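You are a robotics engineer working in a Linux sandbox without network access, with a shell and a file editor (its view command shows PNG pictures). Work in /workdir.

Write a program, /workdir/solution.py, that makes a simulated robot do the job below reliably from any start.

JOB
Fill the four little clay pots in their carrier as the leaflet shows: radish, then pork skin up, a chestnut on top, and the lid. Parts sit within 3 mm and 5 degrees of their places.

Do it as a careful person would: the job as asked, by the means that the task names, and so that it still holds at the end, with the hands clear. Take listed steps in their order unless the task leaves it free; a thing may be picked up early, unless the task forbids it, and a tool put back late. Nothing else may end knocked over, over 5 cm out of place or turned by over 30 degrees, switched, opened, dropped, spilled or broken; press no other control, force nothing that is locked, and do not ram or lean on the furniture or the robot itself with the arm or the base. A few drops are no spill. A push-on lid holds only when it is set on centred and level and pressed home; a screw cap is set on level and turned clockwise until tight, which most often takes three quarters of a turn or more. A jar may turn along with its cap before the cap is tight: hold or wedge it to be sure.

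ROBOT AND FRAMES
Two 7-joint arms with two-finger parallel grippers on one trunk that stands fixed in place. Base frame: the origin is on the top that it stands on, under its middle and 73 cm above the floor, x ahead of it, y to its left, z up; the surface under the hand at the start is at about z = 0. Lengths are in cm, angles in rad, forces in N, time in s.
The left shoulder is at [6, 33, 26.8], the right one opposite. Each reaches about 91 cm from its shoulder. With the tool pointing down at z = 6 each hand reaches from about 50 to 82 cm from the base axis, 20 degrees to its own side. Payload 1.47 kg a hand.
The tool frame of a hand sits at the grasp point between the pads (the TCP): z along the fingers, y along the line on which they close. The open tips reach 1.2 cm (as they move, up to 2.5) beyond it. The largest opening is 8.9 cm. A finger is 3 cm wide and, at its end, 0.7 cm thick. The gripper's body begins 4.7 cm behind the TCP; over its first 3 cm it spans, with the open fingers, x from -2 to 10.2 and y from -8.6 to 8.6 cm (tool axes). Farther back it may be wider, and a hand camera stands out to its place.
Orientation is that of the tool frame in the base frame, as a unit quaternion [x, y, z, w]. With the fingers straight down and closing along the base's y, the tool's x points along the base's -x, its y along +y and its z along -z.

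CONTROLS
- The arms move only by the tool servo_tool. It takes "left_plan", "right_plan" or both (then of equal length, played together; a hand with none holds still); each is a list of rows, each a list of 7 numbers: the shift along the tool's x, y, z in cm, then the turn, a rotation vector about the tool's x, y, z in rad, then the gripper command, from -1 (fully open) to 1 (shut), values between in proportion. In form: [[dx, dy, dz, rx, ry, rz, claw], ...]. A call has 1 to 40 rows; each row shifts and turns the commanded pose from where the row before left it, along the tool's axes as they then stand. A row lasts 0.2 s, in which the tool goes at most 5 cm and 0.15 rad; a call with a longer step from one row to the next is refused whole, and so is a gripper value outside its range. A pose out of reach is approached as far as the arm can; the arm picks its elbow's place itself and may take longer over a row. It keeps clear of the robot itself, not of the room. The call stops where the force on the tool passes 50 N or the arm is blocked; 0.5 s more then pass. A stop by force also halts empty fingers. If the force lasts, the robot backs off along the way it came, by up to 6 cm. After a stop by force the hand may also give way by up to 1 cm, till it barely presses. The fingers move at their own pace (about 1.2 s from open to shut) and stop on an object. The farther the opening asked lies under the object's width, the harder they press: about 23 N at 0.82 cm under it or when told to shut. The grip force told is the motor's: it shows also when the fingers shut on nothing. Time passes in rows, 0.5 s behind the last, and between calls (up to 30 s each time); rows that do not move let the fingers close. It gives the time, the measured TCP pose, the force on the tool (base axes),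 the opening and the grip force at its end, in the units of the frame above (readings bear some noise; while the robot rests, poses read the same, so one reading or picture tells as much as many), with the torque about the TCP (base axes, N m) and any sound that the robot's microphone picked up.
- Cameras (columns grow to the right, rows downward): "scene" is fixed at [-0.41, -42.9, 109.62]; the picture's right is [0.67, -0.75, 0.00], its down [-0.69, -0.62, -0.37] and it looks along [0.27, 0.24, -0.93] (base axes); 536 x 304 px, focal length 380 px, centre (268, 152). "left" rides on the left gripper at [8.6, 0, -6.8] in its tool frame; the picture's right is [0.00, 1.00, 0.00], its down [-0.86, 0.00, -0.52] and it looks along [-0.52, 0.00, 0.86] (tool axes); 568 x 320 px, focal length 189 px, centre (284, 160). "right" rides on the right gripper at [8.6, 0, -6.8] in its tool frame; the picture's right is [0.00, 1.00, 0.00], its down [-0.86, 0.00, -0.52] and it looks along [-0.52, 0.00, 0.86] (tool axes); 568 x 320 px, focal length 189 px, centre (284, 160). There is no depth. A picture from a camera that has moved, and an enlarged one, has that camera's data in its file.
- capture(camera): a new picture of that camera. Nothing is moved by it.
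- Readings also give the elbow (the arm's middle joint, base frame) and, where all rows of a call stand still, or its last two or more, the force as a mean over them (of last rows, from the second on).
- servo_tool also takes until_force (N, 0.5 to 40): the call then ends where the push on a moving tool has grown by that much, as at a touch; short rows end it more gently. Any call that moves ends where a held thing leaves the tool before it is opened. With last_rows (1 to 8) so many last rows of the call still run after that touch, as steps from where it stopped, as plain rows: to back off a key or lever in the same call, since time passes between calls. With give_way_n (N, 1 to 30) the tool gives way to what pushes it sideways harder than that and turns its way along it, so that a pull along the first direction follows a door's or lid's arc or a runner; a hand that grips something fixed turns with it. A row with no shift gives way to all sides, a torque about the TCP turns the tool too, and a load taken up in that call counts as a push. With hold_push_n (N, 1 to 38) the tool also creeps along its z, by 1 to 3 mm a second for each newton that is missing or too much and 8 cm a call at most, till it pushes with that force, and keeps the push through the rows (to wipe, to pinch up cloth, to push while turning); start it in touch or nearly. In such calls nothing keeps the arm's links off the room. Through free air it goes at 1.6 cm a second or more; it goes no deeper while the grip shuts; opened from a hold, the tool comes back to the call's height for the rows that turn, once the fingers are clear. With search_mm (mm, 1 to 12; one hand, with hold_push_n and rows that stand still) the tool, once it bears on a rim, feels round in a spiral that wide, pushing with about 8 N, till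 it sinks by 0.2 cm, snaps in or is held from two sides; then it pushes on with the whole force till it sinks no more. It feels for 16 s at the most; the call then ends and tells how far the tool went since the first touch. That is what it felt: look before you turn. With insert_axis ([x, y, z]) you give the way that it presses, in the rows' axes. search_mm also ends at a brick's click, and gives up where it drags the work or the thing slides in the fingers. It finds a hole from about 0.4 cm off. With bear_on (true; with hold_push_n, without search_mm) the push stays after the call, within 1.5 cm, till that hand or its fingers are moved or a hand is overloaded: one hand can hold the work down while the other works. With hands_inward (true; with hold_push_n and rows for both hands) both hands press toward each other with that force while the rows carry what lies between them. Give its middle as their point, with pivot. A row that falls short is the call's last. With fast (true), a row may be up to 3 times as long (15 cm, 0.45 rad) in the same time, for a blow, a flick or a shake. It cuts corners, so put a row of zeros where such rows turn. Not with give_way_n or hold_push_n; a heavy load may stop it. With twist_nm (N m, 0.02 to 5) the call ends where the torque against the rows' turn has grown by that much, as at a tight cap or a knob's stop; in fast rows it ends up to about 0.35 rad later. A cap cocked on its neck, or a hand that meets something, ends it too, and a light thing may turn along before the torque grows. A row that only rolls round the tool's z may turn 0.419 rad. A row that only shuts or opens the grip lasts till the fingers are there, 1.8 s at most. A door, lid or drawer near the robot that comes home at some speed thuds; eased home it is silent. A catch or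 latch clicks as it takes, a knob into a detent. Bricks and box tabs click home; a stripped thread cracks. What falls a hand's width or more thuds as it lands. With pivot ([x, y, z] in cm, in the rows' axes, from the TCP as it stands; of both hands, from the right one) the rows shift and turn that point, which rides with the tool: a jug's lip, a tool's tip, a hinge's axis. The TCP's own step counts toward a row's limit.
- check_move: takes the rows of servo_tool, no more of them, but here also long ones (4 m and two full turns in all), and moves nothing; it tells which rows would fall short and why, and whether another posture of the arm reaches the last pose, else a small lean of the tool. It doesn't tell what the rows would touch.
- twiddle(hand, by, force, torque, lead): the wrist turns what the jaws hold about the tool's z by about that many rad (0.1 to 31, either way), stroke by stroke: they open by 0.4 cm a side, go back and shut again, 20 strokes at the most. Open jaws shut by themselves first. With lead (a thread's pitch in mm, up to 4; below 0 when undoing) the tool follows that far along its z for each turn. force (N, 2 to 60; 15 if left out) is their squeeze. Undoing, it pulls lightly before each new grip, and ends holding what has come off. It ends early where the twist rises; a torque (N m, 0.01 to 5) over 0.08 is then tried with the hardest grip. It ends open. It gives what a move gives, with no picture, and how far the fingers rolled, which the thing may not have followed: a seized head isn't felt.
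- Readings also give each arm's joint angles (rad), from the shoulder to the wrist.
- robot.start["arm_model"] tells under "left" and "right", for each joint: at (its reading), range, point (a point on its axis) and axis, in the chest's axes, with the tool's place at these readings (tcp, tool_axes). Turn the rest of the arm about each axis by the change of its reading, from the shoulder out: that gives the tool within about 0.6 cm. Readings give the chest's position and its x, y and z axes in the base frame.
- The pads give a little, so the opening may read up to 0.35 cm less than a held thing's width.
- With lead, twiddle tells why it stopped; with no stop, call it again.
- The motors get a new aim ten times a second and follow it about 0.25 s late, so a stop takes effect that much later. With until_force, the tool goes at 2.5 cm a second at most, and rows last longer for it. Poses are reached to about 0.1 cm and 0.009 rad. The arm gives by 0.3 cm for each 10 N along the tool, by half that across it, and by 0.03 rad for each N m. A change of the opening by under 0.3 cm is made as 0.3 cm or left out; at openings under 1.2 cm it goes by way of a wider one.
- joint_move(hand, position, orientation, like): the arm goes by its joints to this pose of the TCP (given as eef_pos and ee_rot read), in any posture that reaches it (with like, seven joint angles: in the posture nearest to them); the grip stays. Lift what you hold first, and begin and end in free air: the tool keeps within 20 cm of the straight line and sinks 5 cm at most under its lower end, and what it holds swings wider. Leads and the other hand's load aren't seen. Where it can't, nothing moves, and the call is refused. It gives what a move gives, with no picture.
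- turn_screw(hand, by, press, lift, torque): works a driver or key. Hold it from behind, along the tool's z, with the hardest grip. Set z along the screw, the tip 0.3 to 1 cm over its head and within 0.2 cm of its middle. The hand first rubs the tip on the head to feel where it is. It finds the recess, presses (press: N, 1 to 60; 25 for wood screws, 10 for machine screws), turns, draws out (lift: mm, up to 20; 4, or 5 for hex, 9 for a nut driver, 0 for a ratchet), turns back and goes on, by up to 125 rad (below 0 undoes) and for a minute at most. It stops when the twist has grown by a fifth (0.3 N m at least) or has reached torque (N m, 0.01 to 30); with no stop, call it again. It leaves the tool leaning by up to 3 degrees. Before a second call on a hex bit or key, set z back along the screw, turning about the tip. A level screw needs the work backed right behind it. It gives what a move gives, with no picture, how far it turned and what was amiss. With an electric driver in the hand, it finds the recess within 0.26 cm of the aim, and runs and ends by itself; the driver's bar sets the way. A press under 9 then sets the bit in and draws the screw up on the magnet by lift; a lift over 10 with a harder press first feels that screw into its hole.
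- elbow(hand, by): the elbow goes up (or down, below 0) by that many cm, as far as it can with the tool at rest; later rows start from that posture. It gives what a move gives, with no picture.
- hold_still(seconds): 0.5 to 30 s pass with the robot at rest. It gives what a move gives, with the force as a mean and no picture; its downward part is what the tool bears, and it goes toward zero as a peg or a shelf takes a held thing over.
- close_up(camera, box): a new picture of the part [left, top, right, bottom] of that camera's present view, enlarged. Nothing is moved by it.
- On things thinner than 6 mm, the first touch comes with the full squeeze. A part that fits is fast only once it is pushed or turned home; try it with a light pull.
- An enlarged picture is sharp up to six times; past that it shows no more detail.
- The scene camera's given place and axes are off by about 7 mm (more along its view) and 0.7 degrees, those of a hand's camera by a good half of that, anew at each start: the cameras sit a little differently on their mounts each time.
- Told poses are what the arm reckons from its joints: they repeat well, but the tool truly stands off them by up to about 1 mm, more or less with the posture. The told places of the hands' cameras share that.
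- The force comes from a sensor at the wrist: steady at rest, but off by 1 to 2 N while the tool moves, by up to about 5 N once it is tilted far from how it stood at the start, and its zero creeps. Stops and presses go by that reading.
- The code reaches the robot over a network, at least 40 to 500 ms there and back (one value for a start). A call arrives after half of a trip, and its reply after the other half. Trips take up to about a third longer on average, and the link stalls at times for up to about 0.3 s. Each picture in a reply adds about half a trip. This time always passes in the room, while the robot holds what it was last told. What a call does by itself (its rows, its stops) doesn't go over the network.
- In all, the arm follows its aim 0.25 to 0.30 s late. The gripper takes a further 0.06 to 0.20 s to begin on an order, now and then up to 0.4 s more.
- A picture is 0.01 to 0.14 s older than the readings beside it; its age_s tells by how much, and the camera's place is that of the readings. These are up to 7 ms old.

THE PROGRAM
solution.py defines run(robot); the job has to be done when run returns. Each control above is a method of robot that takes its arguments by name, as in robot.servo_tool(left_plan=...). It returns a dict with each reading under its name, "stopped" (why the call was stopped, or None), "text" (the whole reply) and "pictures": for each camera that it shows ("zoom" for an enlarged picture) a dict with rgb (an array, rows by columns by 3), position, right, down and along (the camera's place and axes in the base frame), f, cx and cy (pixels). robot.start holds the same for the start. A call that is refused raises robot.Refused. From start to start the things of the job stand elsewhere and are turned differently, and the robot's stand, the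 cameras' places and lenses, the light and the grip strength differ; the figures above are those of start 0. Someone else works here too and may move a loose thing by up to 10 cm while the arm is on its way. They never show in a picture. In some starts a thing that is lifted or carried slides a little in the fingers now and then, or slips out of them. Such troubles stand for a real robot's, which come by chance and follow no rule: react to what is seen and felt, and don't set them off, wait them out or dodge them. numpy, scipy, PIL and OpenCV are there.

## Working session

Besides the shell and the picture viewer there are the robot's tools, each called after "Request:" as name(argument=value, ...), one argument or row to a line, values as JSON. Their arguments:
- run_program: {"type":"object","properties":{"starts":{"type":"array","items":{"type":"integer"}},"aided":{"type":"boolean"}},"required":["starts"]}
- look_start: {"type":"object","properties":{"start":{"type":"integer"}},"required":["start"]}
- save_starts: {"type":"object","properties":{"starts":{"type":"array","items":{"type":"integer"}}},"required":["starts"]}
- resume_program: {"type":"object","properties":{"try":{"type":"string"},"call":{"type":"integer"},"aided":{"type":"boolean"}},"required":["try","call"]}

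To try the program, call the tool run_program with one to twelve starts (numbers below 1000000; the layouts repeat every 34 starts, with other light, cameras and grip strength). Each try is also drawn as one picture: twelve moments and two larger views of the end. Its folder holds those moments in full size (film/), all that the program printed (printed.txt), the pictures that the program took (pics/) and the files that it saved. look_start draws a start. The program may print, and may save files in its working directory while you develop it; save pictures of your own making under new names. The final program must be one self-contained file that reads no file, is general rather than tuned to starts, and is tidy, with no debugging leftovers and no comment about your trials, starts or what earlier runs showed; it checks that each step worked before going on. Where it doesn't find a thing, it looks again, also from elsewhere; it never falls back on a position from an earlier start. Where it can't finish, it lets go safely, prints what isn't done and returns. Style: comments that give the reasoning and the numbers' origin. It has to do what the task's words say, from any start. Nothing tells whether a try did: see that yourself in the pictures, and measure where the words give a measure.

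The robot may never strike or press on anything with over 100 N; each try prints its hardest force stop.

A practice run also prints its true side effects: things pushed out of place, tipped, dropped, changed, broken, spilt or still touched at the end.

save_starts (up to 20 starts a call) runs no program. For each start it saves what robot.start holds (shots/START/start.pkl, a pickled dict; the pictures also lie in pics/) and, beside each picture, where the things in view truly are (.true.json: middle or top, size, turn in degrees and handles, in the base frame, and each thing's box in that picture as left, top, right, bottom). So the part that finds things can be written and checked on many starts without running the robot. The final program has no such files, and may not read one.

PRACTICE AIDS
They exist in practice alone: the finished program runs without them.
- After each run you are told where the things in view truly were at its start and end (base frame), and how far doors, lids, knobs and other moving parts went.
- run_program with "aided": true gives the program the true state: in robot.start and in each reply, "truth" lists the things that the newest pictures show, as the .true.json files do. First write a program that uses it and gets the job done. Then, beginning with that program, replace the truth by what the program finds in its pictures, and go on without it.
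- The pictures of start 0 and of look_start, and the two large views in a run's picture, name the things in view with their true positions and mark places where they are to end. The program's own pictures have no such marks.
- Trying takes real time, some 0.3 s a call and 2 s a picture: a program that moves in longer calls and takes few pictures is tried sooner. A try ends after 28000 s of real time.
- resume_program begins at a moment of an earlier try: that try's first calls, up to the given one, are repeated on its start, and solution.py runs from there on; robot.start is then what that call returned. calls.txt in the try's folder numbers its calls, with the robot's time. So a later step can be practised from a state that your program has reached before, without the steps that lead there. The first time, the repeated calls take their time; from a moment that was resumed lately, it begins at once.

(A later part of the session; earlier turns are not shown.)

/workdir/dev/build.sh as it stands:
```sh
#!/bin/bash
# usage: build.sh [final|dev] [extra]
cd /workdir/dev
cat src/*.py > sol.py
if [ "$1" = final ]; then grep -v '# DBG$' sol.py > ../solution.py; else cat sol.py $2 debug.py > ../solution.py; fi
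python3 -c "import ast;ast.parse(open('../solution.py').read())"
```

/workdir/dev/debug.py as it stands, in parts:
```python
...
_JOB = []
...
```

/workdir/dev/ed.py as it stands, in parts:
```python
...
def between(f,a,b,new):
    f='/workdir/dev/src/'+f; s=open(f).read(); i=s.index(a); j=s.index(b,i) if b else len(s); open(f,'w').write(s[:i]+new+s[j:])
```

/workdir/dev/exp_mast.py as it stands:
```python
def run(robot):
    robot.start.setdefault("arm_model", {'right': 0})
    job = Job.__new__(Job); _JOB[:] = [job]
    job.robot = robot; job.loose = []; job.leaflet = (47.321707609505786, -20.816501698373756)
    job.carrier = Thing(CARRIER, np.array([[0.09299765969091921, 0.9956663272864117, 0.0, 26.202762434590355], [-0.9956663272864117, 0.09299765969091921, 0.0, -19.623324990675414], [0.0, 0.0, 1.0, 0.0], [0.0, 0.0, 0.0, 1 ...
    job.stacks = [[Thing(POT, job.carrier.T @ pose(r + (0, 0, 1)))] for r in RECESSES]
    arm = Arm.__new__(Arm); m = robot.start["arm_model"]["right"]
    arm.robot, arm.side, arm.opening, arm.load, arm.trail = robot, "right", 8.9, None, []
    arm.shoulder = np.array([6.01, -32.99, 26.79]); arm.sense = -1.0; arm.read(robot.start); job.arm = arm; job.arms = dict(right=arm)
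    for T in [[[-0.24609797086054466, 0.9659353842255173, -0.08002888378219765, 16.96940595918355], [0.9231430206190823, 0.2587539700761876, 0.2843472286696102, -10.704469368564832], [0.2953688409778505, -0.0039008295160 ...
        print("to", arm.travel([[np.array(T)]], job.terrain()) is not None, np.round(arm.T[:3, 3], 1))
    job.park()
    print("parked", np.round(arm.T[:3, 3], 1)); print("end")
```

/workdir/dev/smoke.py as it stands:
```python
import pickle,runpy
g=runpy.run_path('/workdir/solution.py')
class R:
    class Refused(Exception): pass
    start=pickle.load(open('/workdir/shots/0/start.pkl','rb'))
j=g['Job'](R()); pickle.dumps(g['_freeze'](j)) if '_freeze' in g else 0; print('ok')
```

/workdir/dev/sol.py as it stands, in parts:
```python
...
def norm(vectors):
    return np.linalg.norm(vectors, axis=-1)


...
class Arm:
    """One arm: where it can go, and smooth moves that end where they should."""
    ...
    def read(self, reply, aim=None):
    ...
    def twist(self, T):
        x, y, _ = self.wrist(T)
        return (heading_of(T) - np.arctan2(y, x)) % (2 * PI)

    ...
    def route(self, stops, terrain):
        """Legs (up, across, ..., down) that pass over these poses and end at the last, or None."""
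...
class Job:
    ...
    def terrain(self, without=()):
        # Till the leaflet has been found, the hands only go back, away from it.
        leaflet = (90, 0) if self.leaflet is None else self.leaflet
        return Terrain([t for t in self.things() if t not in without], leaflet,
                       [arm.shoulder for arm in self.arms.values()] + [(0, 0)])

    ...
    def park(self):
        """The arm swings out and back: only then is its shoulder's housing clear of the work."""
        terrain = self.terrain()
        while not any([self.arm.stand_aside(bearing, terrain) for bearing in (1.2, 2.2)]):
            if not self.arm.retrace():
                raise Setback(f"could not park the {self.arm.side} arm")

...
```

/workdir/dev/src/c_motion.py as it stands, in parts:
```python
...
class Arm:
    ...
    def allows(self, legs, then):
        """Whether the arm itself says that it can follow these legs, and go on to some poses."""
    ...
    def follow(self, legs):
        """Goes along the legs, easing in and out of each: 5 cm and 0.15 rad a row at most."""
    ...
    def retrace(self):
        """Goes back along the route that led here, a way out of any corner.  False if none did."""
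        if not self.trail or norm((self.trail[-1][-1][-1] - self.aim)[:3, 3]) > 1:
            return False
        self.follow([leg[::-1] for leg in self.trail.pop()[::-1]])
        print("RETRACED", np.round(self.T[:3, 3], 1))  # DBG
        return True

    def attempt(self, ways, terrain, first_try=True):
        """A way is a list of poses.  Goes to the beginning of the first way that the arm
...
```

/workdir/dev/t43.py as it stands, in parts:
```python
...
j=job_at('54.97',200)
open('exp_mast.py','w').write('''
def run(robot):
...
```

Request:
resume_program(
  try="053_start97",
  call=501,
)

```text
start 97: the program ran to its end; ended at 859 s after 18 calls; force stops 0; side effects: none; picture: runs/055_start97/film.png
truly, at the start (base frame, cm): bamboo carrier middle [26.2, -19.6, 1.0], turned -85.0 degrees; little clay pot middle [18.9, 0.9, 3.1], turned 16.0 degrees; radish round middle [43.0, 13.3, 1.3], turned -90.0 degrees; braised pork square middle [42.8, -17.4, 1.8], turned -86.0 degrees; glazed chestnut middle [27.4, -59.4, 1.4], turned -93.0 degrees; little clay lid middle [19.8, -39.1, 1.9], turned -88.0 degrees; little clay pot middle [15.5, 13.5, 3.1], turned -103.0 degrees; radish round middle [43.0, 6.1, 1.3], turned -90.0 degrees; braised pork square middle [42.8, -24.0, 1.8], turned -96.0 degrees; glazed chestnut middle [33.3, -59.8, 1.4], turned -43.0 degrees; little clay pot middle [32.3, -1.3, 3.1], turned 0.0 degrees; radish round middle [43.0, -1.1, 1.3], turned -90.0 degrees; braised pork square middle [42.8, -30.6, 1.8], turned -88.0 degrees; glazed chestnut middle [39.3, -60.0, 1.4], turned 7.0 degrees; little clay lid middle [33.1, -39.4, 1.9], turned -91.0 degrees; little clay pot middle [29.4, 13.5, 3.1],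 turned -1.0 degrees
truly, at the end (base frame, cm): bamboo carrier middle [26.2, -19.6, 1.0], turned -85.0 degrees; little clay pot middle [30.8, -14.1, 4.1], turned -85.0 degrees; radish round middle [43.0, 13.3, 1.3], turned -90.0 degrees; braised pork square middle [42.8, -17.4, 1.8], turned -86.0 degrees; glazed chestnut middle [27.4, -59.4, 1.4], turned -93.0 degrees; little clay lid middle [19.8, -39.1, 1.9], turned -88.0 degrees; little clay pot middle [31.9, -24.2, 4.1], turned -85.0 degrees; radish round middle [43.0, 6.1, 1.3], turned -90.0 degrees; braised pork square middle [42.8, -24.0, 1.8], turned -96.0 degrees; glazed chestnut middle [33.3, -59.8, 1.4], turned -43.0 degrees; little clay lid middle [16.3, -52.5, 1.9], turned -67.0 degrees; little clay pot middle [21.5, -25.4, 4.1], turned -85.0 degrees; radish round middle [43.0, -1.1, 1.3], turned -90.0 degrees; braised pork square middle [42.8, -30.6, 1.8], turned -88.0 degrees; glazed chestnut middle [39.3, -60.0, 1.4], turned 7.0 degrees; little clay lid middle [33.1, -39.4, 1.9], turned -91.0 degrees
end | real 36 s
```

```bash
cd /workdir; cat runs/055_start97/log.txt | cut -c1-260
```

```text
to True [ 17.  -10.6  20.7]
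   CHECK 4 right hand would fall short: row 7, 8, 9, 10 (row 7: the arm would meet the other arm; short by 3.5 cm and 0.07 rad; another posture of the arm reaches the last pose)
   CHECK 5 right hand would fall short: row 23, 24, 25, 26, 27 (row 23: the arm would meet the other arm; short by 1.9 cm and 0.0 rad; another posture of the arm reaches the last pose)
   CHECK 6 right hand would fall short: row 32, 33, 34, 35, 36, 37 (row 32: the arm would meet the other arm; short by 1.9 cm and 0.0 rad; another posture of the arm reaches the last pose)
to False [ 17.  -10.6  20.7]
   CHECK 8 right hand would fall short: row 6, 7, 8, 9, 10 (row 6: the arm would meet the other arm; short by 1.5 cm and 0.035 rad; another posture of the arm reaches the last pose)
detour 1
to True [-5.3 10.5 27.6]
detour 1
aside right -1.2 [ 0.2 -0.3 -1.2  1.8 -0.3  1.5 -0. ]
   now [-1.1 -0.1 -0.1  1.8 -0.   1.4 -0.3]
aside right -2.2 [-1.6 -0.1 -0.6  1.8 -0.1  1.4 -0.2]
   now [-2.  -0.1 -0.2  1.8 -0.   1.4 -0.3]
parked [-20.5 -69.2  33.9]
end
real {'check_move': 7, 'servo_tool': 20, 'elbow': 1, 'joint_move': 4} cpu 4
```

```bash
cd /workdir/dev; python3 - <<'E'
s=open('exp_mast.py').read()
i=s.index('    for T in '); j=s.index(':\n',i)
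P=s[i+13:j]
s=s[:i]+'''    P = [np.array(T) for T in %s]
    here, present = arm.aim, Arm.present_twist
    print(arm.joints, arm.elbow)
    for a, b in zip(P, P[1:]):
        arm.aim = a; Arm.present_twist = lambda self: self.twist(self.aim)
        arm.trail.append(arm.route([b], job.terrain()))
    arm.aim, Arm.present_twist = here, present
    job.park()
    print("parked", np.round(arm.T[:3, 3], 1)); print("end")
''' % P
open('exp_mast2.py','w').write(s)
E
./build.sh dev exp_mast2.py
```

```text
(no output)
```

Request:
resume_program(
  try="053_start97",
  call=511,
)

```text
start 97: the program ran to its end; ended at 860 s after 8 calls; force stops 0; side effects: none; picture: runs/056_start97/film.png
truly, at the start (base frame, cm): bamboo carrier middle [26.2, -19.6, 1.0], turned -85.0 degrees; little clay pot middle [18.9, 0.9, 3.1], turned 16.0 degrees; radish round middle [43.0, 13.3, 1.3], turned -90.0 degrees; braised pork square middle [42.8, -17.4, 1.8], turned -86.0 degrees; glazed chestnut middle [27.4, -59.4, 1.4], turned -93.0 degrees; little clay lid middle [19.8, -39.1, 1.9], turned -88.0 degrees; little clay pot middle [15.5, 13.5, 3.1], turned -103.0 degrees; radish round middle [43.0, 6.1, 1.3], turned -90.0 degrees; braised pork square middle [42.8, -24.0, 1.8], turned -96.0 degrees; glazed chestnut middle [33.3, -59.8, 1.4], turned -43.0 degrees; little clay pot middle [32.3, -1.3, 3.1], turned 0.0 degrees; radish round middle [43.0, -1.1, 1.3], turned -90.0 degrees; braised pork square middle [42.8, -30.6, 1.8], turned -88.0 degrees; glazed chestnut middle [39.3, -60.0, 1.4], turned 7.0 degrees; little clay lid middle [33.1, -39.4, 1.9], turned -91.0 degrees; little clay pot middle [29.4, 13.5, 3.1], turned -1.0 degrees
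truly, at the end (base frame, cm): bamboo carrier middle [26.2, -19.6, 1.0], turned -85.0 degrees; little clay pot middle [30.8, -14.1, 4.1], turned -85.0 degrees; radish round middle [43.0, 13.3, 1.3], turned -90.0 degrees; braised pork square middle [42.8, -17.4, 1.8], turned -86.0 degrees; glazed chestnut middle [27.4, -59.4, 1.4], turned -93.0 degrees; little clay lid middle [19.8, -39.1, 1.9], turned -88.0 degrees; little clay pot middle [31.9, -24.2, 4.1], turned -85.0 degrees; radish round middle [43.0, 6.1, 1.3], turned -90.0 degrees; braised pork square middle [42.8, -24.0, 1.8], turned -96.0 degrees; glazed chestnut middle [33.3, -59.8, 1.4], turned -43.0 degrees; little clay lid middle [16.3, -52.5, 1.9], turned -67.0 degrees; little clay pot middle [21.5, -25.4, 4.1], turned -85.0 degrees; radish round middle [43.0, -1.1, 1.3], turned -90.0 degrees; braised pork square middle [42.8, -30.6, 1.8], turned -88.0 degrees; glazed chestnut middle [39.3, -60.0, 1.4], turned 7.0 degrees; little clay lid middle [33.1, -39.4, 1.9], turned -91.0 degrees
end | real 23 s
```

```bash
cd /workdir; cat runs/056_start97/log.txt | cut -c1-230
```

```text
[ 1.349  0.169  0.567  1.695 -0.154  1.597 -0.192] [  5.31 -23.3   54.9 ]
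detour 1
aside right -1.2 [-0.  -0.2 -1.   1.8 -0.2  1.4 -0.1]
   now [-1.2 -0.1 -0.   1.8 -0.   1.4 -0.3]
aside right -2.2 [-1.6 -0.1 -0.6  1.8 -0.1  1.4 -0.2]
   now [-2.  -0.1 -0.2  1.8 -0.   1.4 -0.2]
parked [-20.4 -69.3  33.9]
end
real {'check_move': 2, 'servo_tool': 14, 'joint_move': 4} cpu 3
```

```bash
cd /workdir/dev; python3 - <<'E'
s=open('exp_mast2.py').read()
s=s.replace("    job.park()\n","    real = Arm.stand_aside; Arm.stand_aside = lambda self, *a: not self.trail and real(self, *a) if len(_JOB) < 2 and self.trail else (_JOB.append(0), real(self, *a))[1]\n    job.park()\n")
open('exp_mast3.py','w').write(s)
E
./build.sh dev exp_mast3.py
```

```text
(no output)
```

Request:
resume_program(
  try="053_start97",
  call=511,
)

```text
start 97: the program ran to its end; ended at 840 s after 2 calls; force stops 0; side effects: none; picture: runs/057_start97/film.png
truly, at the start (base frame, cm): bamboo carrier middle [26.2, -19.6, 1.0], turned -85.0 degrees; little clay pot middle [18.9, 0.9, 3.1], turned 16.0 degrees; radish round middle [43.0, 13.3, 1.3], turned -90.0 degrees; braised pork square middle [42.8, -17.4, 1.8], turned -86.0 degrees; glazed chestnut middle [27.4, -59.4, 1.4], turned -93.0 degrees; little clay lid middle [19.8, -39.1, 1.9], turned -88.0 degrees; little clay pot middle [15.5, 13.5, 3.1], turned -103.0 degrees; radish round middle [43.0, 6.1, 1.3], turned -90.0 degrees; braised pork square middle [42.8, -24.0, 1.8], turned -96.0 degrees; glazed chestnut middle [33.3, -59.8, 1.4], turned -43.0 degrees; little clay pot middle [32.3, -1.3, 3.1], turned 0.0 degrees; radish round middle [43.0, -1.1, 1.3], turned -90.0 degrees; braised pork square middle [42.8, -30.6, 1.8], turned -88.0 degrees; glazed chestnut middle [39.3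, -60.0, 1.4], turned 7.0 degrees; little clay lid middle [33.1, -39.4, 1.9], turned -91.0 degrees; little clay pot middle [29.4, 13.5, 3.1], turned -1.0 degrees
truly, at the end (base frame, cm): bamboo carrier middle [26.2, -19.6, 1.0], turned -85.0 degrees; little clay pot middle [30.8, -14.1, 4.1], turned -85.0 degrees; radish round middle [43.0, 13.3, 1.3], turned -90.0 degrees; braised pork square middle [42.8, -17.4, 1.8], turned -86.0 degrees; glazed chestnut middle [27.4, -59.4, 1.4], turned -93.0 degrees; little clay lid middle [19.8, -39.1, 1.9], turned -88.0 degrees; little clay pot middle [31.9, -24.2, 4.1], turned -85.0 degrees; radish round middle [43.0, 6.1, 1.3], turned -90.0 degrees; braised pork square middle [42.8, -24.0, 1.8], turned -96.0 degrees; little clay lid middle [16.3, -52.5, 1.9], turned -67.0 degrees; little clay pot middle [21.5, -25.4, 4.1], turned -85.0 degrees; radish round middle [43.0, -1.1, 1.3], turned -90.0 degrees; braised pork square middle [42.8, -30.6, 1.8], turned -88.0 degrees; glazed chestnut middle [39.3, -60.0, 1.4], turned 7.0 degrees; little clay lid middle [33.1, -39.4, 1.9], turned -91.0 degrees; little clay pot middle [29.4, 13.5, 3.1], turned -1.0 degrees
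<run_path>.Setback: the right arm did not get there (None) | real 5 s
```

```bash
cd /workdir; cat runs/057_start97/log.txt | cut -c1-230
```

```text
[ 1.349  0.169  0.567  1.695 -0.154  1.597 -0.192] [  5.3  -23.31  54.88]
RETRACED [-2.4 11.7 19.8]
Traceback (most recent call last):
  File "solution.py", line 2385, in run
    try: _run(_Spy(robot))
         ~~~~^^^^^^^^^^^^^
  File "solution.py", line 2346, in run
    job.park()
    ~~~~~~~~^^
  File "solution.py", line 1582, in park
    if not self.arm.retrace():
           ~~~~~~~~~~~~~~~~^^
  File "solution.py", line 1169, in retrace
    self.follow([leg[::-1] for leg in self.trail.pop()[::-1]])
    ~~~~~~~~~~~^^^^^^^^^^^^^^^^^^^^^^^^^^^^^^^^^^^^^^^^^^^^^^^
  File "solution.py", line 1126, in follow
    self.run(call)
    ~~~~~~~~^^^^^^
  File "solution.py", line 1131, in run
    raise Setback(f"the {self.side} arm did not get there ({stopped})")
<run_path>.Setback: the right arm did not get there (None)
real {'servo_tool': 5} cpu 1
```

```bash
cd /workdir/dev; cat > e30.py <<'E'
from ed import *
between('c_motion.py','    def retrace(self):','    def attempt(self','''    def retrace(self):
        """Backs out of a corner along the route that led there.  False if it cannot."""
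        legs = [leg[::-1] for leg in self.trail.pop()[::-1]] if self.trail else None
        if not (legs and norm((legs[0][0] - self.aim)[:3, 3]) < 1 and self.allows(legs, [])):
            return False
        self.follow(legs)
        print("RETRACED", np.round(self.T[:3, 3], 1))  # DBG
        return True

''')
E
PYTHONPATH=. python3 e30.py; awk 'length>100 && !/# DBG$/' src/*.py; ./build.sh dev; python3 smoke.py
```

```text
ok
```

Request:
run_program(
  starts=[87,88,89,90,91,92,93,96,99,100,102,131],
)

```text
start 87: the program ran to its end; ended at 965 s after 672 calls; force stops 0; side effects: none; picture: runs/058_start87/film.png
truly, at the start (base frame, cm): bamboo carrier middle [31.0, -10.0, 1.0], turned -85.0 degrees; little clay pot middle [23.0, 7.3, 3.1], turned 4.0 degrees; radish round middle [48.0, 23.3, 1.3], turned -90.0 degrees; braised pork square middle [48.2, -13.7, 1.8], turned -88.0 degrees; glazed chestnut middle [25.9, -49.6, 1.4], turned -90.0 degrees; little clay pot middle [15.9, 19.7, 3.1], turned -25.0 degrees; radish round middle [48.0, 16.1, 1.3], turned -90.0 degrees; braised pork square middle [48.0, -20.3, 1.8], turned -98.0 degrees; glazed chestnut middle [31.9, -49.7, 1.4], turned -40.0 degrees; little clay lid middle [18.2, -39.3, 1.9], turned -93.0 degrees; little clay pot middle [34.5, 8.5, 3.1], turned 6.0 degrees; radish round middle [48.0, 8.9, 1.3], turned -90.0 degrees; braised pork square middle [47.8, -26.9, 1.8], turned -90.0 degrees; glazed chestnut middle [37.9, -49.6, 1.4], turned 10.0 degrees; little clay lid middle [31.9, -28.7, 1.9], turned -78.0 degrees; little clay pot middle [32.5, 24.9, 3.1], turned 15.0 degrees
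truly, at the end (base frame, cm): bamboo carrier middle [31.0, -10.0, 1.0], turned -85.0 degrees; little clay pot middle [36.7, -14.8, 4.1], turned 95.0 degrees; radish round middle [35.8, -4.3, 2.4], turned -126.0 degrees; braised pork square middle [25.5, -5.2, 4.4], turned -85.0 degrees; little clay lid middle [25.5, -5.4, 8.5], turned -69.0 degrees; little clay pot middle [35.8, -4.4, 4.1], turned -85.0 degrees; radish round middle [36.7, -14.7, 2.4], turned -127.0 degrees; little clay lid middle [36.6, -14.8, 8.5], turned -36.0 degrees; little clay pot middle [26.3, -15.7, 4.1], turned -85.0 degrees; radish round middle [25.5, -5.3, 2.4], turned -122.0 degrees; little clay lid middle [35.8, -4.3, 8.5], turned -44.0 degrees; little clay pot middle [25.5, -5.3, 4.1], turned -86.0 degrees; radish round middle [26.4, -15.6, 2.4], turned -118.0 degrees; little clay lid middle [26.4, -15.7, 8.5], turned -179.0 degrees
done [5, 5, 5, 5] time 965.1 | real 1412 s

start 88: the program ran to its end; ended at 950 s after 650 calls; force stops 0; side effects: none; picture: runs/058_start88/film.png
truly, at the start (base frame, cm): bamboo carrier middle [31.0, -20.2, 1.0], turned -92.0 degrees; little clay pot middle [22.0, -1.0, 3.1], turned -21.0 degrees; radish round middle [48.0, 13.3, 1.3], turned -90.0 degrees; braised pork square middle [48.2, -19.6, 1.8], turned -86.0 degrees; glazed chestnut middle [25.9, -59.6, 1.4], turned -90.0 degrees; little clay lid middle [21.8, -38.9, 1.9], turned -104.0 degrees; little clay pot middle [7.8, 10.1, 3.1], turned 94.0 degrees; radish round middle [48.0, 6.1, 1.3], turned -90.0 degrees; braised pork square middle [48.2, -26.2, 1.8], turned -96.0 degrees; glazed chestnut middle [31.9, -59.7, 1.4], turned -40.0 degrees; little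 clay lid middle [14.1, -68.1, 1.9], turned -94.0 degrees; little clay pot middle [36.9, 1.5, 3.1], turned 10.0 degrees; radish round middle [48.0, -1.1, 1.3], turned -90.0 degrees; braised pork square middle [48.2, -32.8, 1.8], turned -88.0 degrees; glazed chestnut middle [37.9, -59.6, 1.4], turned 10.0 degrees; little clay lid middle [34.1, -45.3, 1.9], turned 66.0 degrees
truly, at the end (base frame, cm): bamboo carrier middle [31.0, -20.2, 1.0], turned -92.0 degrees; little clay pot middle [36.0, -25.6, 4.1], turned -92.0 degrees; radish round middle [36.4, -15.1, 2.4], turned -123.0 degrees; braised pork square middle [25.6, -25.2, 4.4], turned -92.0 degrees; glazed chestnut middle [36.3, -15.1, 6.6], turned -91.0 degrees; little clay lid middle [36.3, -15.2, 8.5], turned -45.0 degrees; little clay pot middle [26.0, -14.9, 4.1], turned 88.0 degrees; braised pork square middle [26.0, -14.8, 4.4], turned -92.0 degrees; glazed chestnut middle [25.8, -14.7, 6.6], turned -91.0 degrees; little clay lid middle [36.0, -25.6, 8.5], turned -3.0 degrees; little clay pot middle [25.6, -25.3, 4.1], turned -92.0 degrees; radish round middle [36.1, -25.5, 2.4], turned -114.0 degrees; braised pork square middle [36.3, -15.1, 4.4], turned -92.0 degrees; glazed chestnut middle [25.5, -25.2, 6.6], turned -92.0 degrees; little clay lid middle [26.0, -14.9, 8.5], turned 132.0 degrees; little clay pot middle [36.3, -15.2, 4.1], turned 88.0 degrees
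done [5, 5, 5, 5] time 949.8 | real 1346 s

start 89: the program ran to its end; ended at 1192 s after 698 calls; force stops 0; side effects: none; picture: runs/058_start89/film.png
truly, at the start (base frame, cm): bamboo carrier middle [29.4, -10.9, 1.0], turned -95.0 degrees; little clay pot middle [25.6, 10.4, 3.1], turned 1.0 degrees; radish round middle [48.0, 23.3, 1.3], turned -90.0 degrees; braised pork square middle [46.5, -13.3, 1.8], turned -81.0 degrees; glazed chestnut middle [20.9, -53.9, 1.4], turned -90.0 degrees; little clay lid middle [25.8, -28.0, 1.9], turned -90.0 degrees; radish round middle [48.0, 16.1, 1.3], turned -90.0 degrees; braised pork square middle [47.1, -19.9, 1.8], turned -91.0 degrees; glazed chestnut middle [26.9, -53.9, 1.4], turned -40.0 degrees; little clay lid middle [19.3, -39.4, 1.9], turned -48.0 degrees; little clay pot middle [37.3, 8.5, 3.1], turned 4.0 degrees; radish round middle [48.0, 8.9, 1.3], turned -90.0 degrees; braised pork square middle [47.6, -26.4, 1.8], turned -83.0 degrees; glazed chestnut middle [32.8, -53.9, 1.4], turned 10.0 degrees; little clay lid middle [35.0, -40.8, 1.9], turned 152.0 degrees; little clay pot middle [34.2, 27.4, 3.1], turned -113.0 degrees
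truly, at the end (base frame, cm): bamboo carrier middle [29.4, -10.9, 1.0], turned -95.0 degrees; little clay pot middle [34.1, -16.6, 4.1], turned -95.0 degrees; radish round middle [35.1, -6.3, 2.4], turned -130.0 degrees; braised pork square middle [24.8, -5.3, 4.4], turned -5.0 degrees; little clay lid middle [35.1, -6.3, 8.5], turned -62.0 degrees; little clay pot middle [35.1, -6.3, 4.1], turned 85.0 degrees; radish round middle [24.8, -5.4, 2.4], turned -133.0 degrees; little clay lid middle [34.1, -16.6, 8.5], turned -1.0 degrees; little clay pot middle [23.7, -15.6, 4.1], turned -95.0 degrees; radish round middle [34.1, -16.7, 2.4], turned -119.0 degrees; little clay lid middle [24.9, -5.3, 8.5], turned -137.0 degrees; little clay pot middle [24.8, -5.3, 4.1], turned -95.0 degrees; radish round middle [23.8, -15.5, 2.4], turned -123.0 degrees; little clay lid middle [23.8, -15.5, 8.5], turned 136.0 degrees
done [5, 5, 5, 5] time 1191.6 | real 1609 s

start 90: the program ran to its end; ended at 1492 s after 795 calls; force stops 0; side effects: none; picture: runs/058_start90/film.png
truly, at the start (base frame, cm): bamboo carrier middle [25.1, -9.3, 1.0], turned -95.0 degrees; little clay pot middle [20.1, 9.3, 3.1], turned -6.0 degrees; radish round middle [43.0, 23.3, 1.3], turned -90.0 degrees; braised pork square middle [42.9, -10.6, 1.8], turned -88.0 degrees; glazed chestnut middle [16.0, -55.5, 1.4], turned -73.0 degrees; little clay lid middle [18.2, -28.2, 1.9], turned -80.0 degrees; little clay pot middle [53.9, 22.2, 3.1], turned -95.0 degrees; radish round middle [43.0, 16.1, 1.3], turned -90.0 degrees; braised pork square middle [42.6, -17.2, 1.8], turned -98.0 degrees; glazed chestnut middle [21.7, -53.8, 1.4], turned -23.0 degrees; little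 clay lid middle [20.0, -39.7, 1.9], turned -101.0 degrees; little clay pot middle [32.3, 10.3, 3.1], turned 3.0 degrees; radish round middle [43.0, 8.9, 1.3], turned -90.0 degrees; braised pork square middle [42.3, -23.8, 1.8], turned -90.0 degrees; glazed chestnut middle [27.4, -51.9, 1.4], turned 27.0 degrees; little clay lid middle [30.7, -28.3, 1.9], turned -95.0 degrees
truly, at the end (base frame, cm): bamboo carrier middle [25.1, -9.3, 1.0], turned -95.0 degrees; little clay pot middle [29.9, -15.0, 4.1], turned 86.0 degrees; radish round middle [30.7, -4.5, 2.4], turned -141.0 degrees; braised pork square middle [19.5, -14.1, 4.4], turned -4.0 degrees; little clay lid middle [30.7, -4.6, 8.5], turned -54.0 degrees; little clay pot middle [20.4, -3.7, 4.1], turned 86.0 degrees; braised pork square middle [20.3, -3.8, 4.4], turned -5.0 degrees; little clay lid middle [30.0, -14.9, 8.5], turned -50.0 degrees; little clay pot middle [19.6, -14.2, 4.1], turned -94.0 degrees; radish round middle [20.4, -3.6, 2.4], turned -129.0 degrees; braised pork square middle [30.6, -4.5, 4.4], turned -95.0 degrees; little clay lid middle [20.4, -3.7, 8.5], turned -42.0 degrees; little clay pot middle [30.7, -4.6, 4.1], turned 86.0 degrees; braised pork square middle [29.9, -15.0, 4.4], turned -95.0 degrees; little clay lid middle [19.5, -14.2, 8.5], turned 75.0 degrees; red cake box right front ear middle [5.2, -77.6, 0.2], turned to -0.0 degrees (shut 90.0, open 0.0)
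truly, parts that move: red cake box right front ear turns from 90 (shut) to 0 (open) degrees: -0 at the start, -0 to -0 on the way, -0 at the end
done [5, 5, 5, 5] time 1491.4 | real 1946 s

start 91: the program ran to its end; ended at 1467 s after 922 calls; force stops 0; side effects: none; picture: runs/058_start91/film.png
truly, at the start (base frame, cm): bamboo carrier middle [32.3, -10.0, 1.0], turned -90.0 degrees; little clay pot middle [18.5, 7.8, 3.1], turned 5.0 degrees; radish round middle [48.0, 23.3, 1.3], turned -90.0 degrees; braised pork square middle [49.3, -9.6, 1.8], turned -86.0 degrees; glazed chestnut middle [28.2, -49.1, 1.4], turned -90.0 degrees; little clay lid middle [19.1, -28.4, 1.9], turned -75.0 degrees; little clay pot middle [16.7, 23.0, 3.1], turned -164.0 degrees; radish round middle [48.0, 16.1, 1.3], turned -90.0 degrees; braised pork square middle [49.3, -16.2, 1.8], turned -96.0 degrees; glazed chestnut middle [34.1, -49.2, 1.4], turned -40.0 degrees; little clay lid middle [33.9, -61.1, 1.9], turned -98.0 degrees; little clay pot middle [33.4, 8.0, 3.1], turned 2.0 degrees; radish round middle [48.0, 8.9, 1.3], turned -90.0 degrees; braised pork square middle [49.3, -22.8, 1.8], turned -88.0 degrees; glazed chestnut middle [40.1, -49.1, 1.4], turned 10.0 degrees; little clay lid middle [32.4, -36.2, 1.9], turned -111.0 degrees
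truly, at the end (base frame, cm): bamboo carrier middle [32.3, -10.0, 1.0], turned -90.0 degrees; little clay pot middle [37.5, -15.2, 4.1], turned 90.0 degrees; braised pork square middle [27.2, -15.2, 4.4], turned -90.0 degrees; glazed chestnut middle [27.1, -15.2, 6.6], turned -89.0 degrees; little clay lid middle [37.6, -4.8, 8.5], turned -47.0 degrees; little clay pot middle [27.2, -4.9, 4.1], turned 90.0 degrees; braised pork square middle [27.2, -4.8, 4.4], turned -90.0 degrees; glazed chestnut middle [37.5, -15.3, 6.6], turned -89.0 degrees; little clay lid middle [37.5, -15.2, 8.5], turned -23.0 degrees; little clay pot middle [27.2, -15.3, 4.1], turned -90.0 degrees; radish round middle [37.4, -15.2, 2.4], turned -117.0 degrees; braised pork square middle [37.5, -4.9, 4.4], turned -90.0 degrees; glazed chestnut middle [27.2, -4.9, 6.6], turned -93.0 degrees; little clay lid middle [27.2, -5.0, 8.5], turned -51.0 degrees; little clay pot middle [37.6, -4.9, 4.1], turned -90.0 degrees; braised pork square middle [37.5, -15.1, 4.4], turned -91.0 degrees
done [5, 5, 5, 5] time 1466.7 | real 2079 s

start 92: the program ran to its end; ended at 1537 s after 798 calls; force stops 0; side effects: none; picture: runs/058_start92/film.png
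truly, at the start (base frame, cm): bamboo carrier middle [30.1, -10.1, 1.0], turned -96.0 degrees; little clay pot middle [21.3, 8.6, 3.1], turned -7.0 degrees; radish round middle [48.0, 23.3, 1.3], turned -90.0 degrees; braised pork square middle [48.4, -9.2, 1.8], turned -86.0 degrees; glazed chestnut middle [25.0, -49.3, 1.4], turned -86.0 degrees; little clay lid middle [16.6, -27.4, 1.9], turned 91.0 degrees; little clay pot middle [8.5, 16.9, 3.1], turned 55.0 degrees; radish round middle [48.0, 16.1, 1.3], turned -90.0 degrees; braised pork square middle [48.4, -15.8, 1.8], turned -96.0 degrees; glazed chestnut middle [31.0, -49.0, 1.4], turned -36.0 degrees; little clay lid middle [61.8, -39.7, 1.9], turned 51.0 degrees; little clay pot middle [36.3, 11.8, 3.1], turned -3.0 degrees; radish round middle [48.0, 8.9, 1.3], turned -90.0 degrees; braised pork square middle [48.3, -22.4, 1.8], turned -88.0 degrees; glazed chestnut middle [36.9, -48.5, 1.4], turned 14.0 degrees; little clay lid middle [27.9, -32.2, 1.9], turned -69.0 degrees
truly, at the end (base frame, cm): bamboo carrier middle [30.1, -10.1, 1.0], turned -96.0 degrees; little clay pot middle [34.8, -15.9, 4.1], turned 84.0 degrees; radish round middle [35.9, -5.6, 2.4], turned -129.0 degrees; braised pork square middle [24.4, -14.8, 4.4], turned -96.0 degrees; little clay lid middle [35.8, -5.5, 8.5], turned 154.0 degrees; little clay pot middle [35.9, -5.6, 4.1], turned -97.0 degrees; radish round middle [25.5, -4.5, 2.4], turned -131.0 degrees; braised pork square middle [25.5, -4.4, 4.4], turned -6.0 degrees; little clay lid middle [24.5, -14.9, 8.5], turned 105.0 degrees; little clay pot middle [24.5, -14.8, 4.1], turned -96.0 degrees; radish round middle [34.8, -15.8, 2.4], turned -129.0 degrees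; braised pork square middle [35.9, -5.5, 4.4], turned -97.0 degrees; little clay lid middle [25.5, -4.4, 8.5], turned -16.0 degrees; little clay pot middle [25.5, -4.4, 4.1], turned 84.0 degrees; little clay lid middle [34.8, -15.9, 8.5], turned 77.0 degrees
done [5, 5, 5, 5] time 1536.5 | real 2039 s

start 93: the program ran to its end; ended at 1170 s after 682 calls; force stops 0; side effects: none; picture: runs/058_start93/film.png
truly, at the start (base frame, cm): bamboo carrier middle [31.7, -10.8, 1.0], turned -88.0 degrees; little clay pot middle [24.0, 9.5, 3.1], turned -27.0 degrees; radish round middle [48.0, 23.3, 1.3], turned -90.0 degrees; braised pork square middle [49.1, -8.1, 1.8], turned -87.0 degrees; glazed chestnut middle [19.2, -53.1, 1.4], turned -86.0 degrees; little clay lid middle [24.9, -28.6, 1.9], turned -75.0 degrees; little clay pot middle [8.6, 13.0, 3.1], turned 41.0 degrees; radish round middle [48.0, 16.1, 1.3], turned -90.0 degrees; braised pork square middle [49.0, -14.7, 1.8], turned -97.0 degrees; glazed chestnut middle [25.1, -52.8, 1.4], turned -36.0 degrees; little clay lid middle [20.9, -42.0, 1.9], turned -95.0 degrees; little clay pot middle [36.4, 7.6, 3.1], turned 3.0 degrees; radish round middle [48.0, 8.9, 1.3], turned -90.0 degrees; braised pork square middle [48.9, -21.3, 1.8], turned -89.0 degrees; glazed chestnut middle [31.1, -52.3, 1.4], turned 14.0 degrees; little clay lid middle [38.7, -32.4, 1.9], turned -85.0 degrees
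truly, at the end (base frame, cm): bamboo carrier middle [31.7, -10.8, 1.0], turned -88.0 degrees; little clay pot middle [37.0, -15.8, 4.1], turned -88.0 degrees; radish round middle [36.7, -5.4, 2.4], turned -128.0 degrees; braised pork square middle [26.7, -16.3, 4.4], turned -88.0 degrees; little clay lid middle [36.8, -5.4, 8.5], turned -30.0 degrees; little clay pot middle [36.7, -5.4, 4.1], turned 92.0 degrees; radish round middle [26.3, -5.8, 2.4], turned -132.0 degrees; braised pork square middle [26.3, -5.7, 4.4], turned -88.0 degrees; little clay lid middle [37.1, -15.8, 8.5], turned -21.0 degrees; little clay pot middle [26.7, -16.3, 4.1], turned -88.0 degrees; radish round middle [37.1, -15.9, 2.4], turned -116.0 degrees; braised pork square middle [36.8, -5.4, 4.4], turned -88.0 degrees; little clay lid middle [26.3, -5.8, 8.5], turned -32.0 degrees; little clay pot middle [26.3, -5.8, 4.1], turned -88.0 degrees; radish round middle [26.7, -16.2, 2.4], turned -118.0 degrees; little clay lid middle [26.8, -16.3, 8.5], turned -65.0 degrees
done [5, 5, 5, 5] time 1169.6 | real 1597 s

start 96: the program ran to its end; ended at 1085 s after 755 calls; force stops 0; side effects: none; picture: runs/058_start96/film.png
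truly, at the start (base frame, cm): bamboo carrier middle [25.8, -15.2, 1.0], turned -81.0 degrees; little clay pot middle [18.5, 6.2, 3.1], turned -2.0 degrees; radish round middle [43.0, 18.3, 1.3], turned -90.0 degrees; braised pork square middle [43.6, -20.2, 1.8], turned -87.0 degrees; glazed chestnut middle [20.9, -54.6, 1.4], turned -90.0 degrees; little clay lid middle [17.9, -36.8, 1.9], turned -79.0 degrees; little clay pot middle [11.5, 18.7, 3.1], turned -35.0 degrees; radish round middle [43.0, 11.1, 1.3], turned -90.0 degrees; braised pork square middle [43.6, -26.8, 1.8], turned -97.0 degrees; glazed chestnut middle [26.9, -54.7, 1.4], turned -40.0 degrees; little clay lid middle [16.2, -66.3, 1.9], turned -158.0 degrees; little clay pot middle [31.9, 2.5, 3.1], turned 1.0 degrees; radish round middle [43.0, 3.9, 1.3], turned -90.0 degrees; braised pork square middle [43.5, -33.4, 1.8], turned -89.0 degrees; glazed chestnut middle [32.9, -54.6, 1.4], turned 10.0 degrees; little clay lid middle [31.5, -33.4, 1.9], turned -88.0 degrees
truly, at the end (base frame, cm): bamboo carrier middle [25.8, -15.2, 1.0], turned -81.0 degrees; little clay pot middle [31.8, -19.6, 4.1], turned 99.0 degrees; radish round middle [30.1, -9.2, 2.4], turned -130.0 degrees; braised pork square middle [19.9, -10.9, 4.4], turned -81.0 degrees; little clay lid middle [30.0, -9.3, 8.5], turned -15.0 degrees; little clay pot middle [30.1, -9.2, 4.1], turned 99.0 degrees; radish round middle [31.9, -19.6, 2.4], turned -124.0 degrees; little clay lid middle [21.5, -21.2, 8.5], turned -52.0 degrees; little clay pot middle [21.4, -21.2, 4.1], turned -81.0 degrees; radish round middle [19.9, -10.9, 2.4], turned -127.0 degrees; little clay lid middle [19.9, -11.0, 8.5], turned -29.0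 degrees; little clay pot middle [19.9, -10.9, 4.1], turned 99.0 degrees; little clay lid middle [31.8, -19.7, 8.5], turned -57.0 degrees; red cake box right front ear middle [5.2, -82.6, 0.2], turned to -0.0 degrees (shut 90.0, open 0.0)
truly, parts that move: red cake box right front ear turns from 90 (shut) to 0 (open) degrees: -0 at the start, -0 to -0 on the way, -0 at the end
done [5, 5, 5, 5] time 1084.6 | real 1564 s

start 99: the program ran to its end; ended at 1546 s after 939 calls; force stops 0; side effects: none; picture: runs/058_start99/film.png
truly, at the start (base frame, cm): bamboo carrier middle [30.5, -19.7, 1.0], turned -89.0 degrees; radish round middle [48.0, 13.3, 1.3], turned -90.0 degrees; braised pork square middle [48.3, -19.3, 1.8], turned -86.0 degrees; glazed chestnut middle [19.4, -64.9, 1.4], turned -80.0 degrees; little clay lid middle [21.4, -38.3, 1.9], turned -82.0 degrees; radish round middle [48.0, 6.1, 1.3], turned -90.0 degrees; braised pork square middle [48.4, -25.9, 1.8], turned -96.0 degrees; glazed chestnut middle [25.3, -63.9, 1.4], turned -30.0 degrees; little clay lid middle [32.9, -51.1, 1.9], turned -97.0 degrees; little clay pot middle [36.6, -1.0, 3.1], turned 7.0 degrees; radish round middle [48.0, -1.1, 1.3], turned -90.0 degrees; braised pork square middle [48.4, -32.5, 1.8], turned -88.0 degrees; glazed chestnut middle [31.1, -62.7, 1.4], turned 20.0 degrees; little clay lid middle [36.1, -38.7, 1.9], turned -93.0 degrees; little clay pot middle [37.3, 13.7, 3.1], turned 7.0 degrees; radish round middle [48.0, -8.3, 1.3], turned -90.0 degrees
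truly, at the end (base frame, cm): bamboo carrier middle [30.5, -19.7, 1.0], turned -89.0 degrees; little clay pot middle [35.7, -24.9, 4.1], turned 91.0 degrees; braised pork square middle [25.4, -24.9, 4.4], turned -89.0 degrees; glazed chestnut middle [35.7, -14.4, 6.6], turned -88.0 degrees; little clay lid middle [35.6, -14.5, 8.5], turned -23.0 degrees; little clay pot middle [35.7, -14.4, 4.1], turned 91.0 degrees; braised pork square middle [25.2, -14.5, 4.4], turned -89.0 degrees; glazed chestnut middle [25.3, -24.8, 6.6], turned -90.0 degrees; little clay lid middle [25.4, -24.9, 8.5], turned -41.0 degrees; little clay pot middle [25.4, -24.9, 4.1], turned -89.0 degrees; radish round middle [35.8, -24.8, 2.4], turned -116.0 degrees; braised pork square middle [35.6, -14.4, 4.4], turned -89.0 degrees; glazed chestnut middle [35.6, -24.8, 6.6], turned -92.0 degrees; little clay lid middle [25.2, -14.6, 8.5], turned -39.0 degrees; little clay pot middle [25.2, -14.5, 4.1], turned -89.0 degrees; braised pork square middle [35.8, -24.8, 4.4], turned -89.0 degrees
done [5, 5, 5, 5] time 1545.5 | real 2108 s

start 100: the program ran to its end; ended at 1085 s after 668 calls; force stops 0; side effects: none; picture: runs/058_start100/film.png
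truly, at the start (base frame, cm): bamboo carrier middle [29.8, -10.9, 1.0], turned -89.0 degrees; radish round middle [48.0, 23.3, 1.3], turned -90.0 degrees; braised pork square middle [49.3, -9.6, 1.8], turned -86.0 degrees; glazed chestnut middle [29.0, -51.6, 1.4], turned -99.0 degrees; little clay lid middle [26.9, -27.8, 1.9], turned -89.0 degrees; little clay pot middle [11.1, 19.9, 3.1], turned 64.0 degrees; radish round middle [48.0, 16.1, 1.3], turned -90.0 degrees; braised pork square middle [49.3, -16.2, 1.8], turned -96.0 degrees; glazed chestnut middle [34.9, -52.6, 1.4], turned -49.0 degrees; little clay lid middle [30.3, -41.1, 1.9], turned -11.0 degrees; little clay pot middle [37.8, 9.4, 3.1], turned -3.0 degrees; radish round middle [48.0, 8.9, 1.3], turned -90.0 degrees; braised pork square middle [49.3, -22.8, 1.8], turned -88.0 degrees; glazed chestnut middle [40.8, -53.5, 1.4], turned 1.0 degrees; little clay lid middle [39.7, -27.6, 1.9], turned -90.0 degrees; radish round middle [48.0, 1.7, 1.3], turned -90.0 degrees
truly, at the end (base frame, cm): bamboo carrier middle [29.8, -10.9, 1.0], turned -89.0 degrees; little clay pot middle [35.1, -16.0, 4.1], turned 91.0 degrees; radish round middle [35.0, -5.7, 2.4], turned -128.0 degrees; braised pork square middle [24.6, -16.2, 4.4], turned -89.0 degrees; little clay pot middle [35.0, -5.7, 4.1], turned 91.0 degrees; radish round middle [24.5, -5.8, 2.4], turned -135.0 degrees; little clay lid middle [35.1, -16.0, 8.5], turned 37.0 degrees; little clay pot middle [24.7, -16.3, 4.1], turned -90.0 degrees; radish round middle [35.1, -15.9, 2.4], turned -117.0 degrees; little clay pot middle [24.5, -5.8, 4.1], turned -89.0 degrees; radish round middle [24.8, -16.3, 2.4], turned -124.0 degrees;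 little clay lid middle [24.7, -16.3, 8.5], turned -140.0 degrees
done [5, 5, 5, 5] time 1085.3 | real 1493 s

start 102: the program ran to its end; ended at 1085 s after 665 calls; force stops 0; side effects: none; picture: runs/058_start102/film.png
truly, at the start (base frame, cm): bamboo carrier middle [30.2, -19.1, 1.0], turned -93.0 degrees; radish round middle [48.0, 13.3, 1.3], turned -90.0 degrees; braised pork square middle [49.0, -22.6, 1.8], turned -86.0 degrees; glazed chestnut middle [26.3, -60.3, 1.4], turned -95.0 degrees; little clay lid middle [27.1, -36.9, 1.9], turned -88.0 degrees; little clay pot middle [13.6, 15.4, 3.1], turned 54.0 degrees; radish round middle [48.0, 6.1, 1.3], turned -90.0 degrees; braised pork square middle [49.0, -29.2, 1.8], turned -96.0 degrees; glazed chestnut middle [32.2, -60.9, 1.4], turned -45.0 degrees; little clay lid middle [16.8, -37.2, 1.9], turned -93.0 degrees; little clay pot middle [37.3, 0.1, 3.1], turned 10.0 degrees; radish round middle [48.0, -1.1, 1.3], turned -90.0 degrees; braised pork square middle [49.0, -35.8, 1.8], turned -88.0 degrees; glazed chestnut middle [38.1, -61.3, 1.4], turned 5.0 degrees; little clay lid middle [39.1, -36.1, 1.9], turned -89.0 degrees; little clay pot middle [34.0, 15.7, 3.1], turned -133.0 degrees
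truly, at the end (base frame, cm): bamboo carrier middle [30.2, -19.1, 1.0], turned -93.0 degrees; little clay pot middle [35.1, -24.6, 4.1], turned -93.0 degrees; radish round middle [35.5, -14.2, 2.4], turned -125.0 degrees; braised pork square middle [25.2, -13.7, 4.4], turned -93.0 degrees; little clay pot middle [35.6, -14.3, 4.1], turned 87.0 degrees; radish round middle [25.2, -13.7, 2.4], turned -123.0 degrees; braised pork square middle [24.7, -24.1, 4.4], turned -93.0 degrees; little clay lid middle [35.1, -24.5, 8.5], turned -50.0 degrees; little clay pot middle [24.8, -24.1, 4.1], turned 87.0 degrees; radish round middle [35.0, -24.6, 2.4], turned -114.0 degrees; little clay lid middle [25.3, -13.6, 8.5], turned -38.0 degrees; little clay pot middle [25.2, -13.7, 4.1], turned -93.0 degrees; little clay lid middle [24.8, -24.2, 8.5], turned -55.0 degrees
done [5, 5, 5, 5] time 1085.3 | real 1509 s

start 131: the program ran to its end; ended at 1042 s after 741 calls; force stops 0; side effects: none; picture: runs/058_start131/film.png
truly, at the start (base frame, cm): bamboo carrier middle [26.2, -19.6, 1.0], turned -85.0 degrees; little clay pot middle [18.9, 0.9, 3.1], turned 16.0 degrees; radish round middle [43.0, 13.3, 1.3], turned -90.0 degrees; braised pork square middle [42.8, -17.4, 1.8], turned -86.0 degrees; glazed chestnut middle [27.4, -59.4, 1.4], turned -93.0 degrees; little clay lid middle [19.8, -39.1, 1.9], turned -88.0 degrees; little clay pot middle [15.5, 13.5, 3.1], turned -103.0 degrees; radish round middle [43.0, 6.1, 1.3], turned -90.0 degrees; braised pork square middle [42.8, -24.0, 1.8], turned -96.0 degrees; glazed chestnut middle [33.3, -59.8, 1.4], turned -43.0 degrees; little clay lid middle [16.2, -52.5, 1.9], turned -67.0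 degrees; little clay pot middle [32.3, -1.3, 3.1], turned 0.0 degrees; radish round middle [43.0, -1.1, 1.3], turned -90.0 degrees; braised pork square middle [42.8, -30.6, 1.8], turned -88.0 degrees; glazed chestnut middle [39.3, -60.0, 1.4], turned 7.0 degrees; little clay lid middle [33.1, -39.4, 1.9], turned -91.0 degrees
truly, at the end (base frame, cm): bamboo carrier middle [26.2, -19.6, 1.0], turned -85.0 degrees; little clay pot middle [31.8, -24.4, 4.1], turned -85.0 degrees; radish round middle [31.0, -14.0, 2.4], turned -126.0 degrees; braised pork square middle [21.6, -25.2, 4.4], turned 6.0 degrees; little clay lid middle [30.9, -13.9, 8.5], turned -31.0 degrees; little clay pot middle [30.9, -14.0, 4.1], turned -85.0 degrees; radish round middle [31.8, -24.4, 2.4], turned -117.0 degrees; braised pork square middle [20.6, -14.9, 4.4], turned -85.0 degrees; little clay lid middle [31.9, -24.4, 8.5], turned 13.0 degrees; little clay pot middle [21.5, -25.3, 4.1], turned -83.0 degrees; radish round middle [20.5, -15.0, 2.4], turned -118.0 degrees; little clay lid middle [20.6, -14.9, 8.5], turned -27.0 degrees; little clay pot middle [20.6, -15.0, 4.1], turned -85.0 degrees; radish round middle [21.5, -25.4, 2.4], turned -114.0 degrees; little clay lid middle [21.4, -25.2, 8.5], turned -35.0 degrees
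done [5, 5, 5, 5] time 1042.2 | real 1516 s
```

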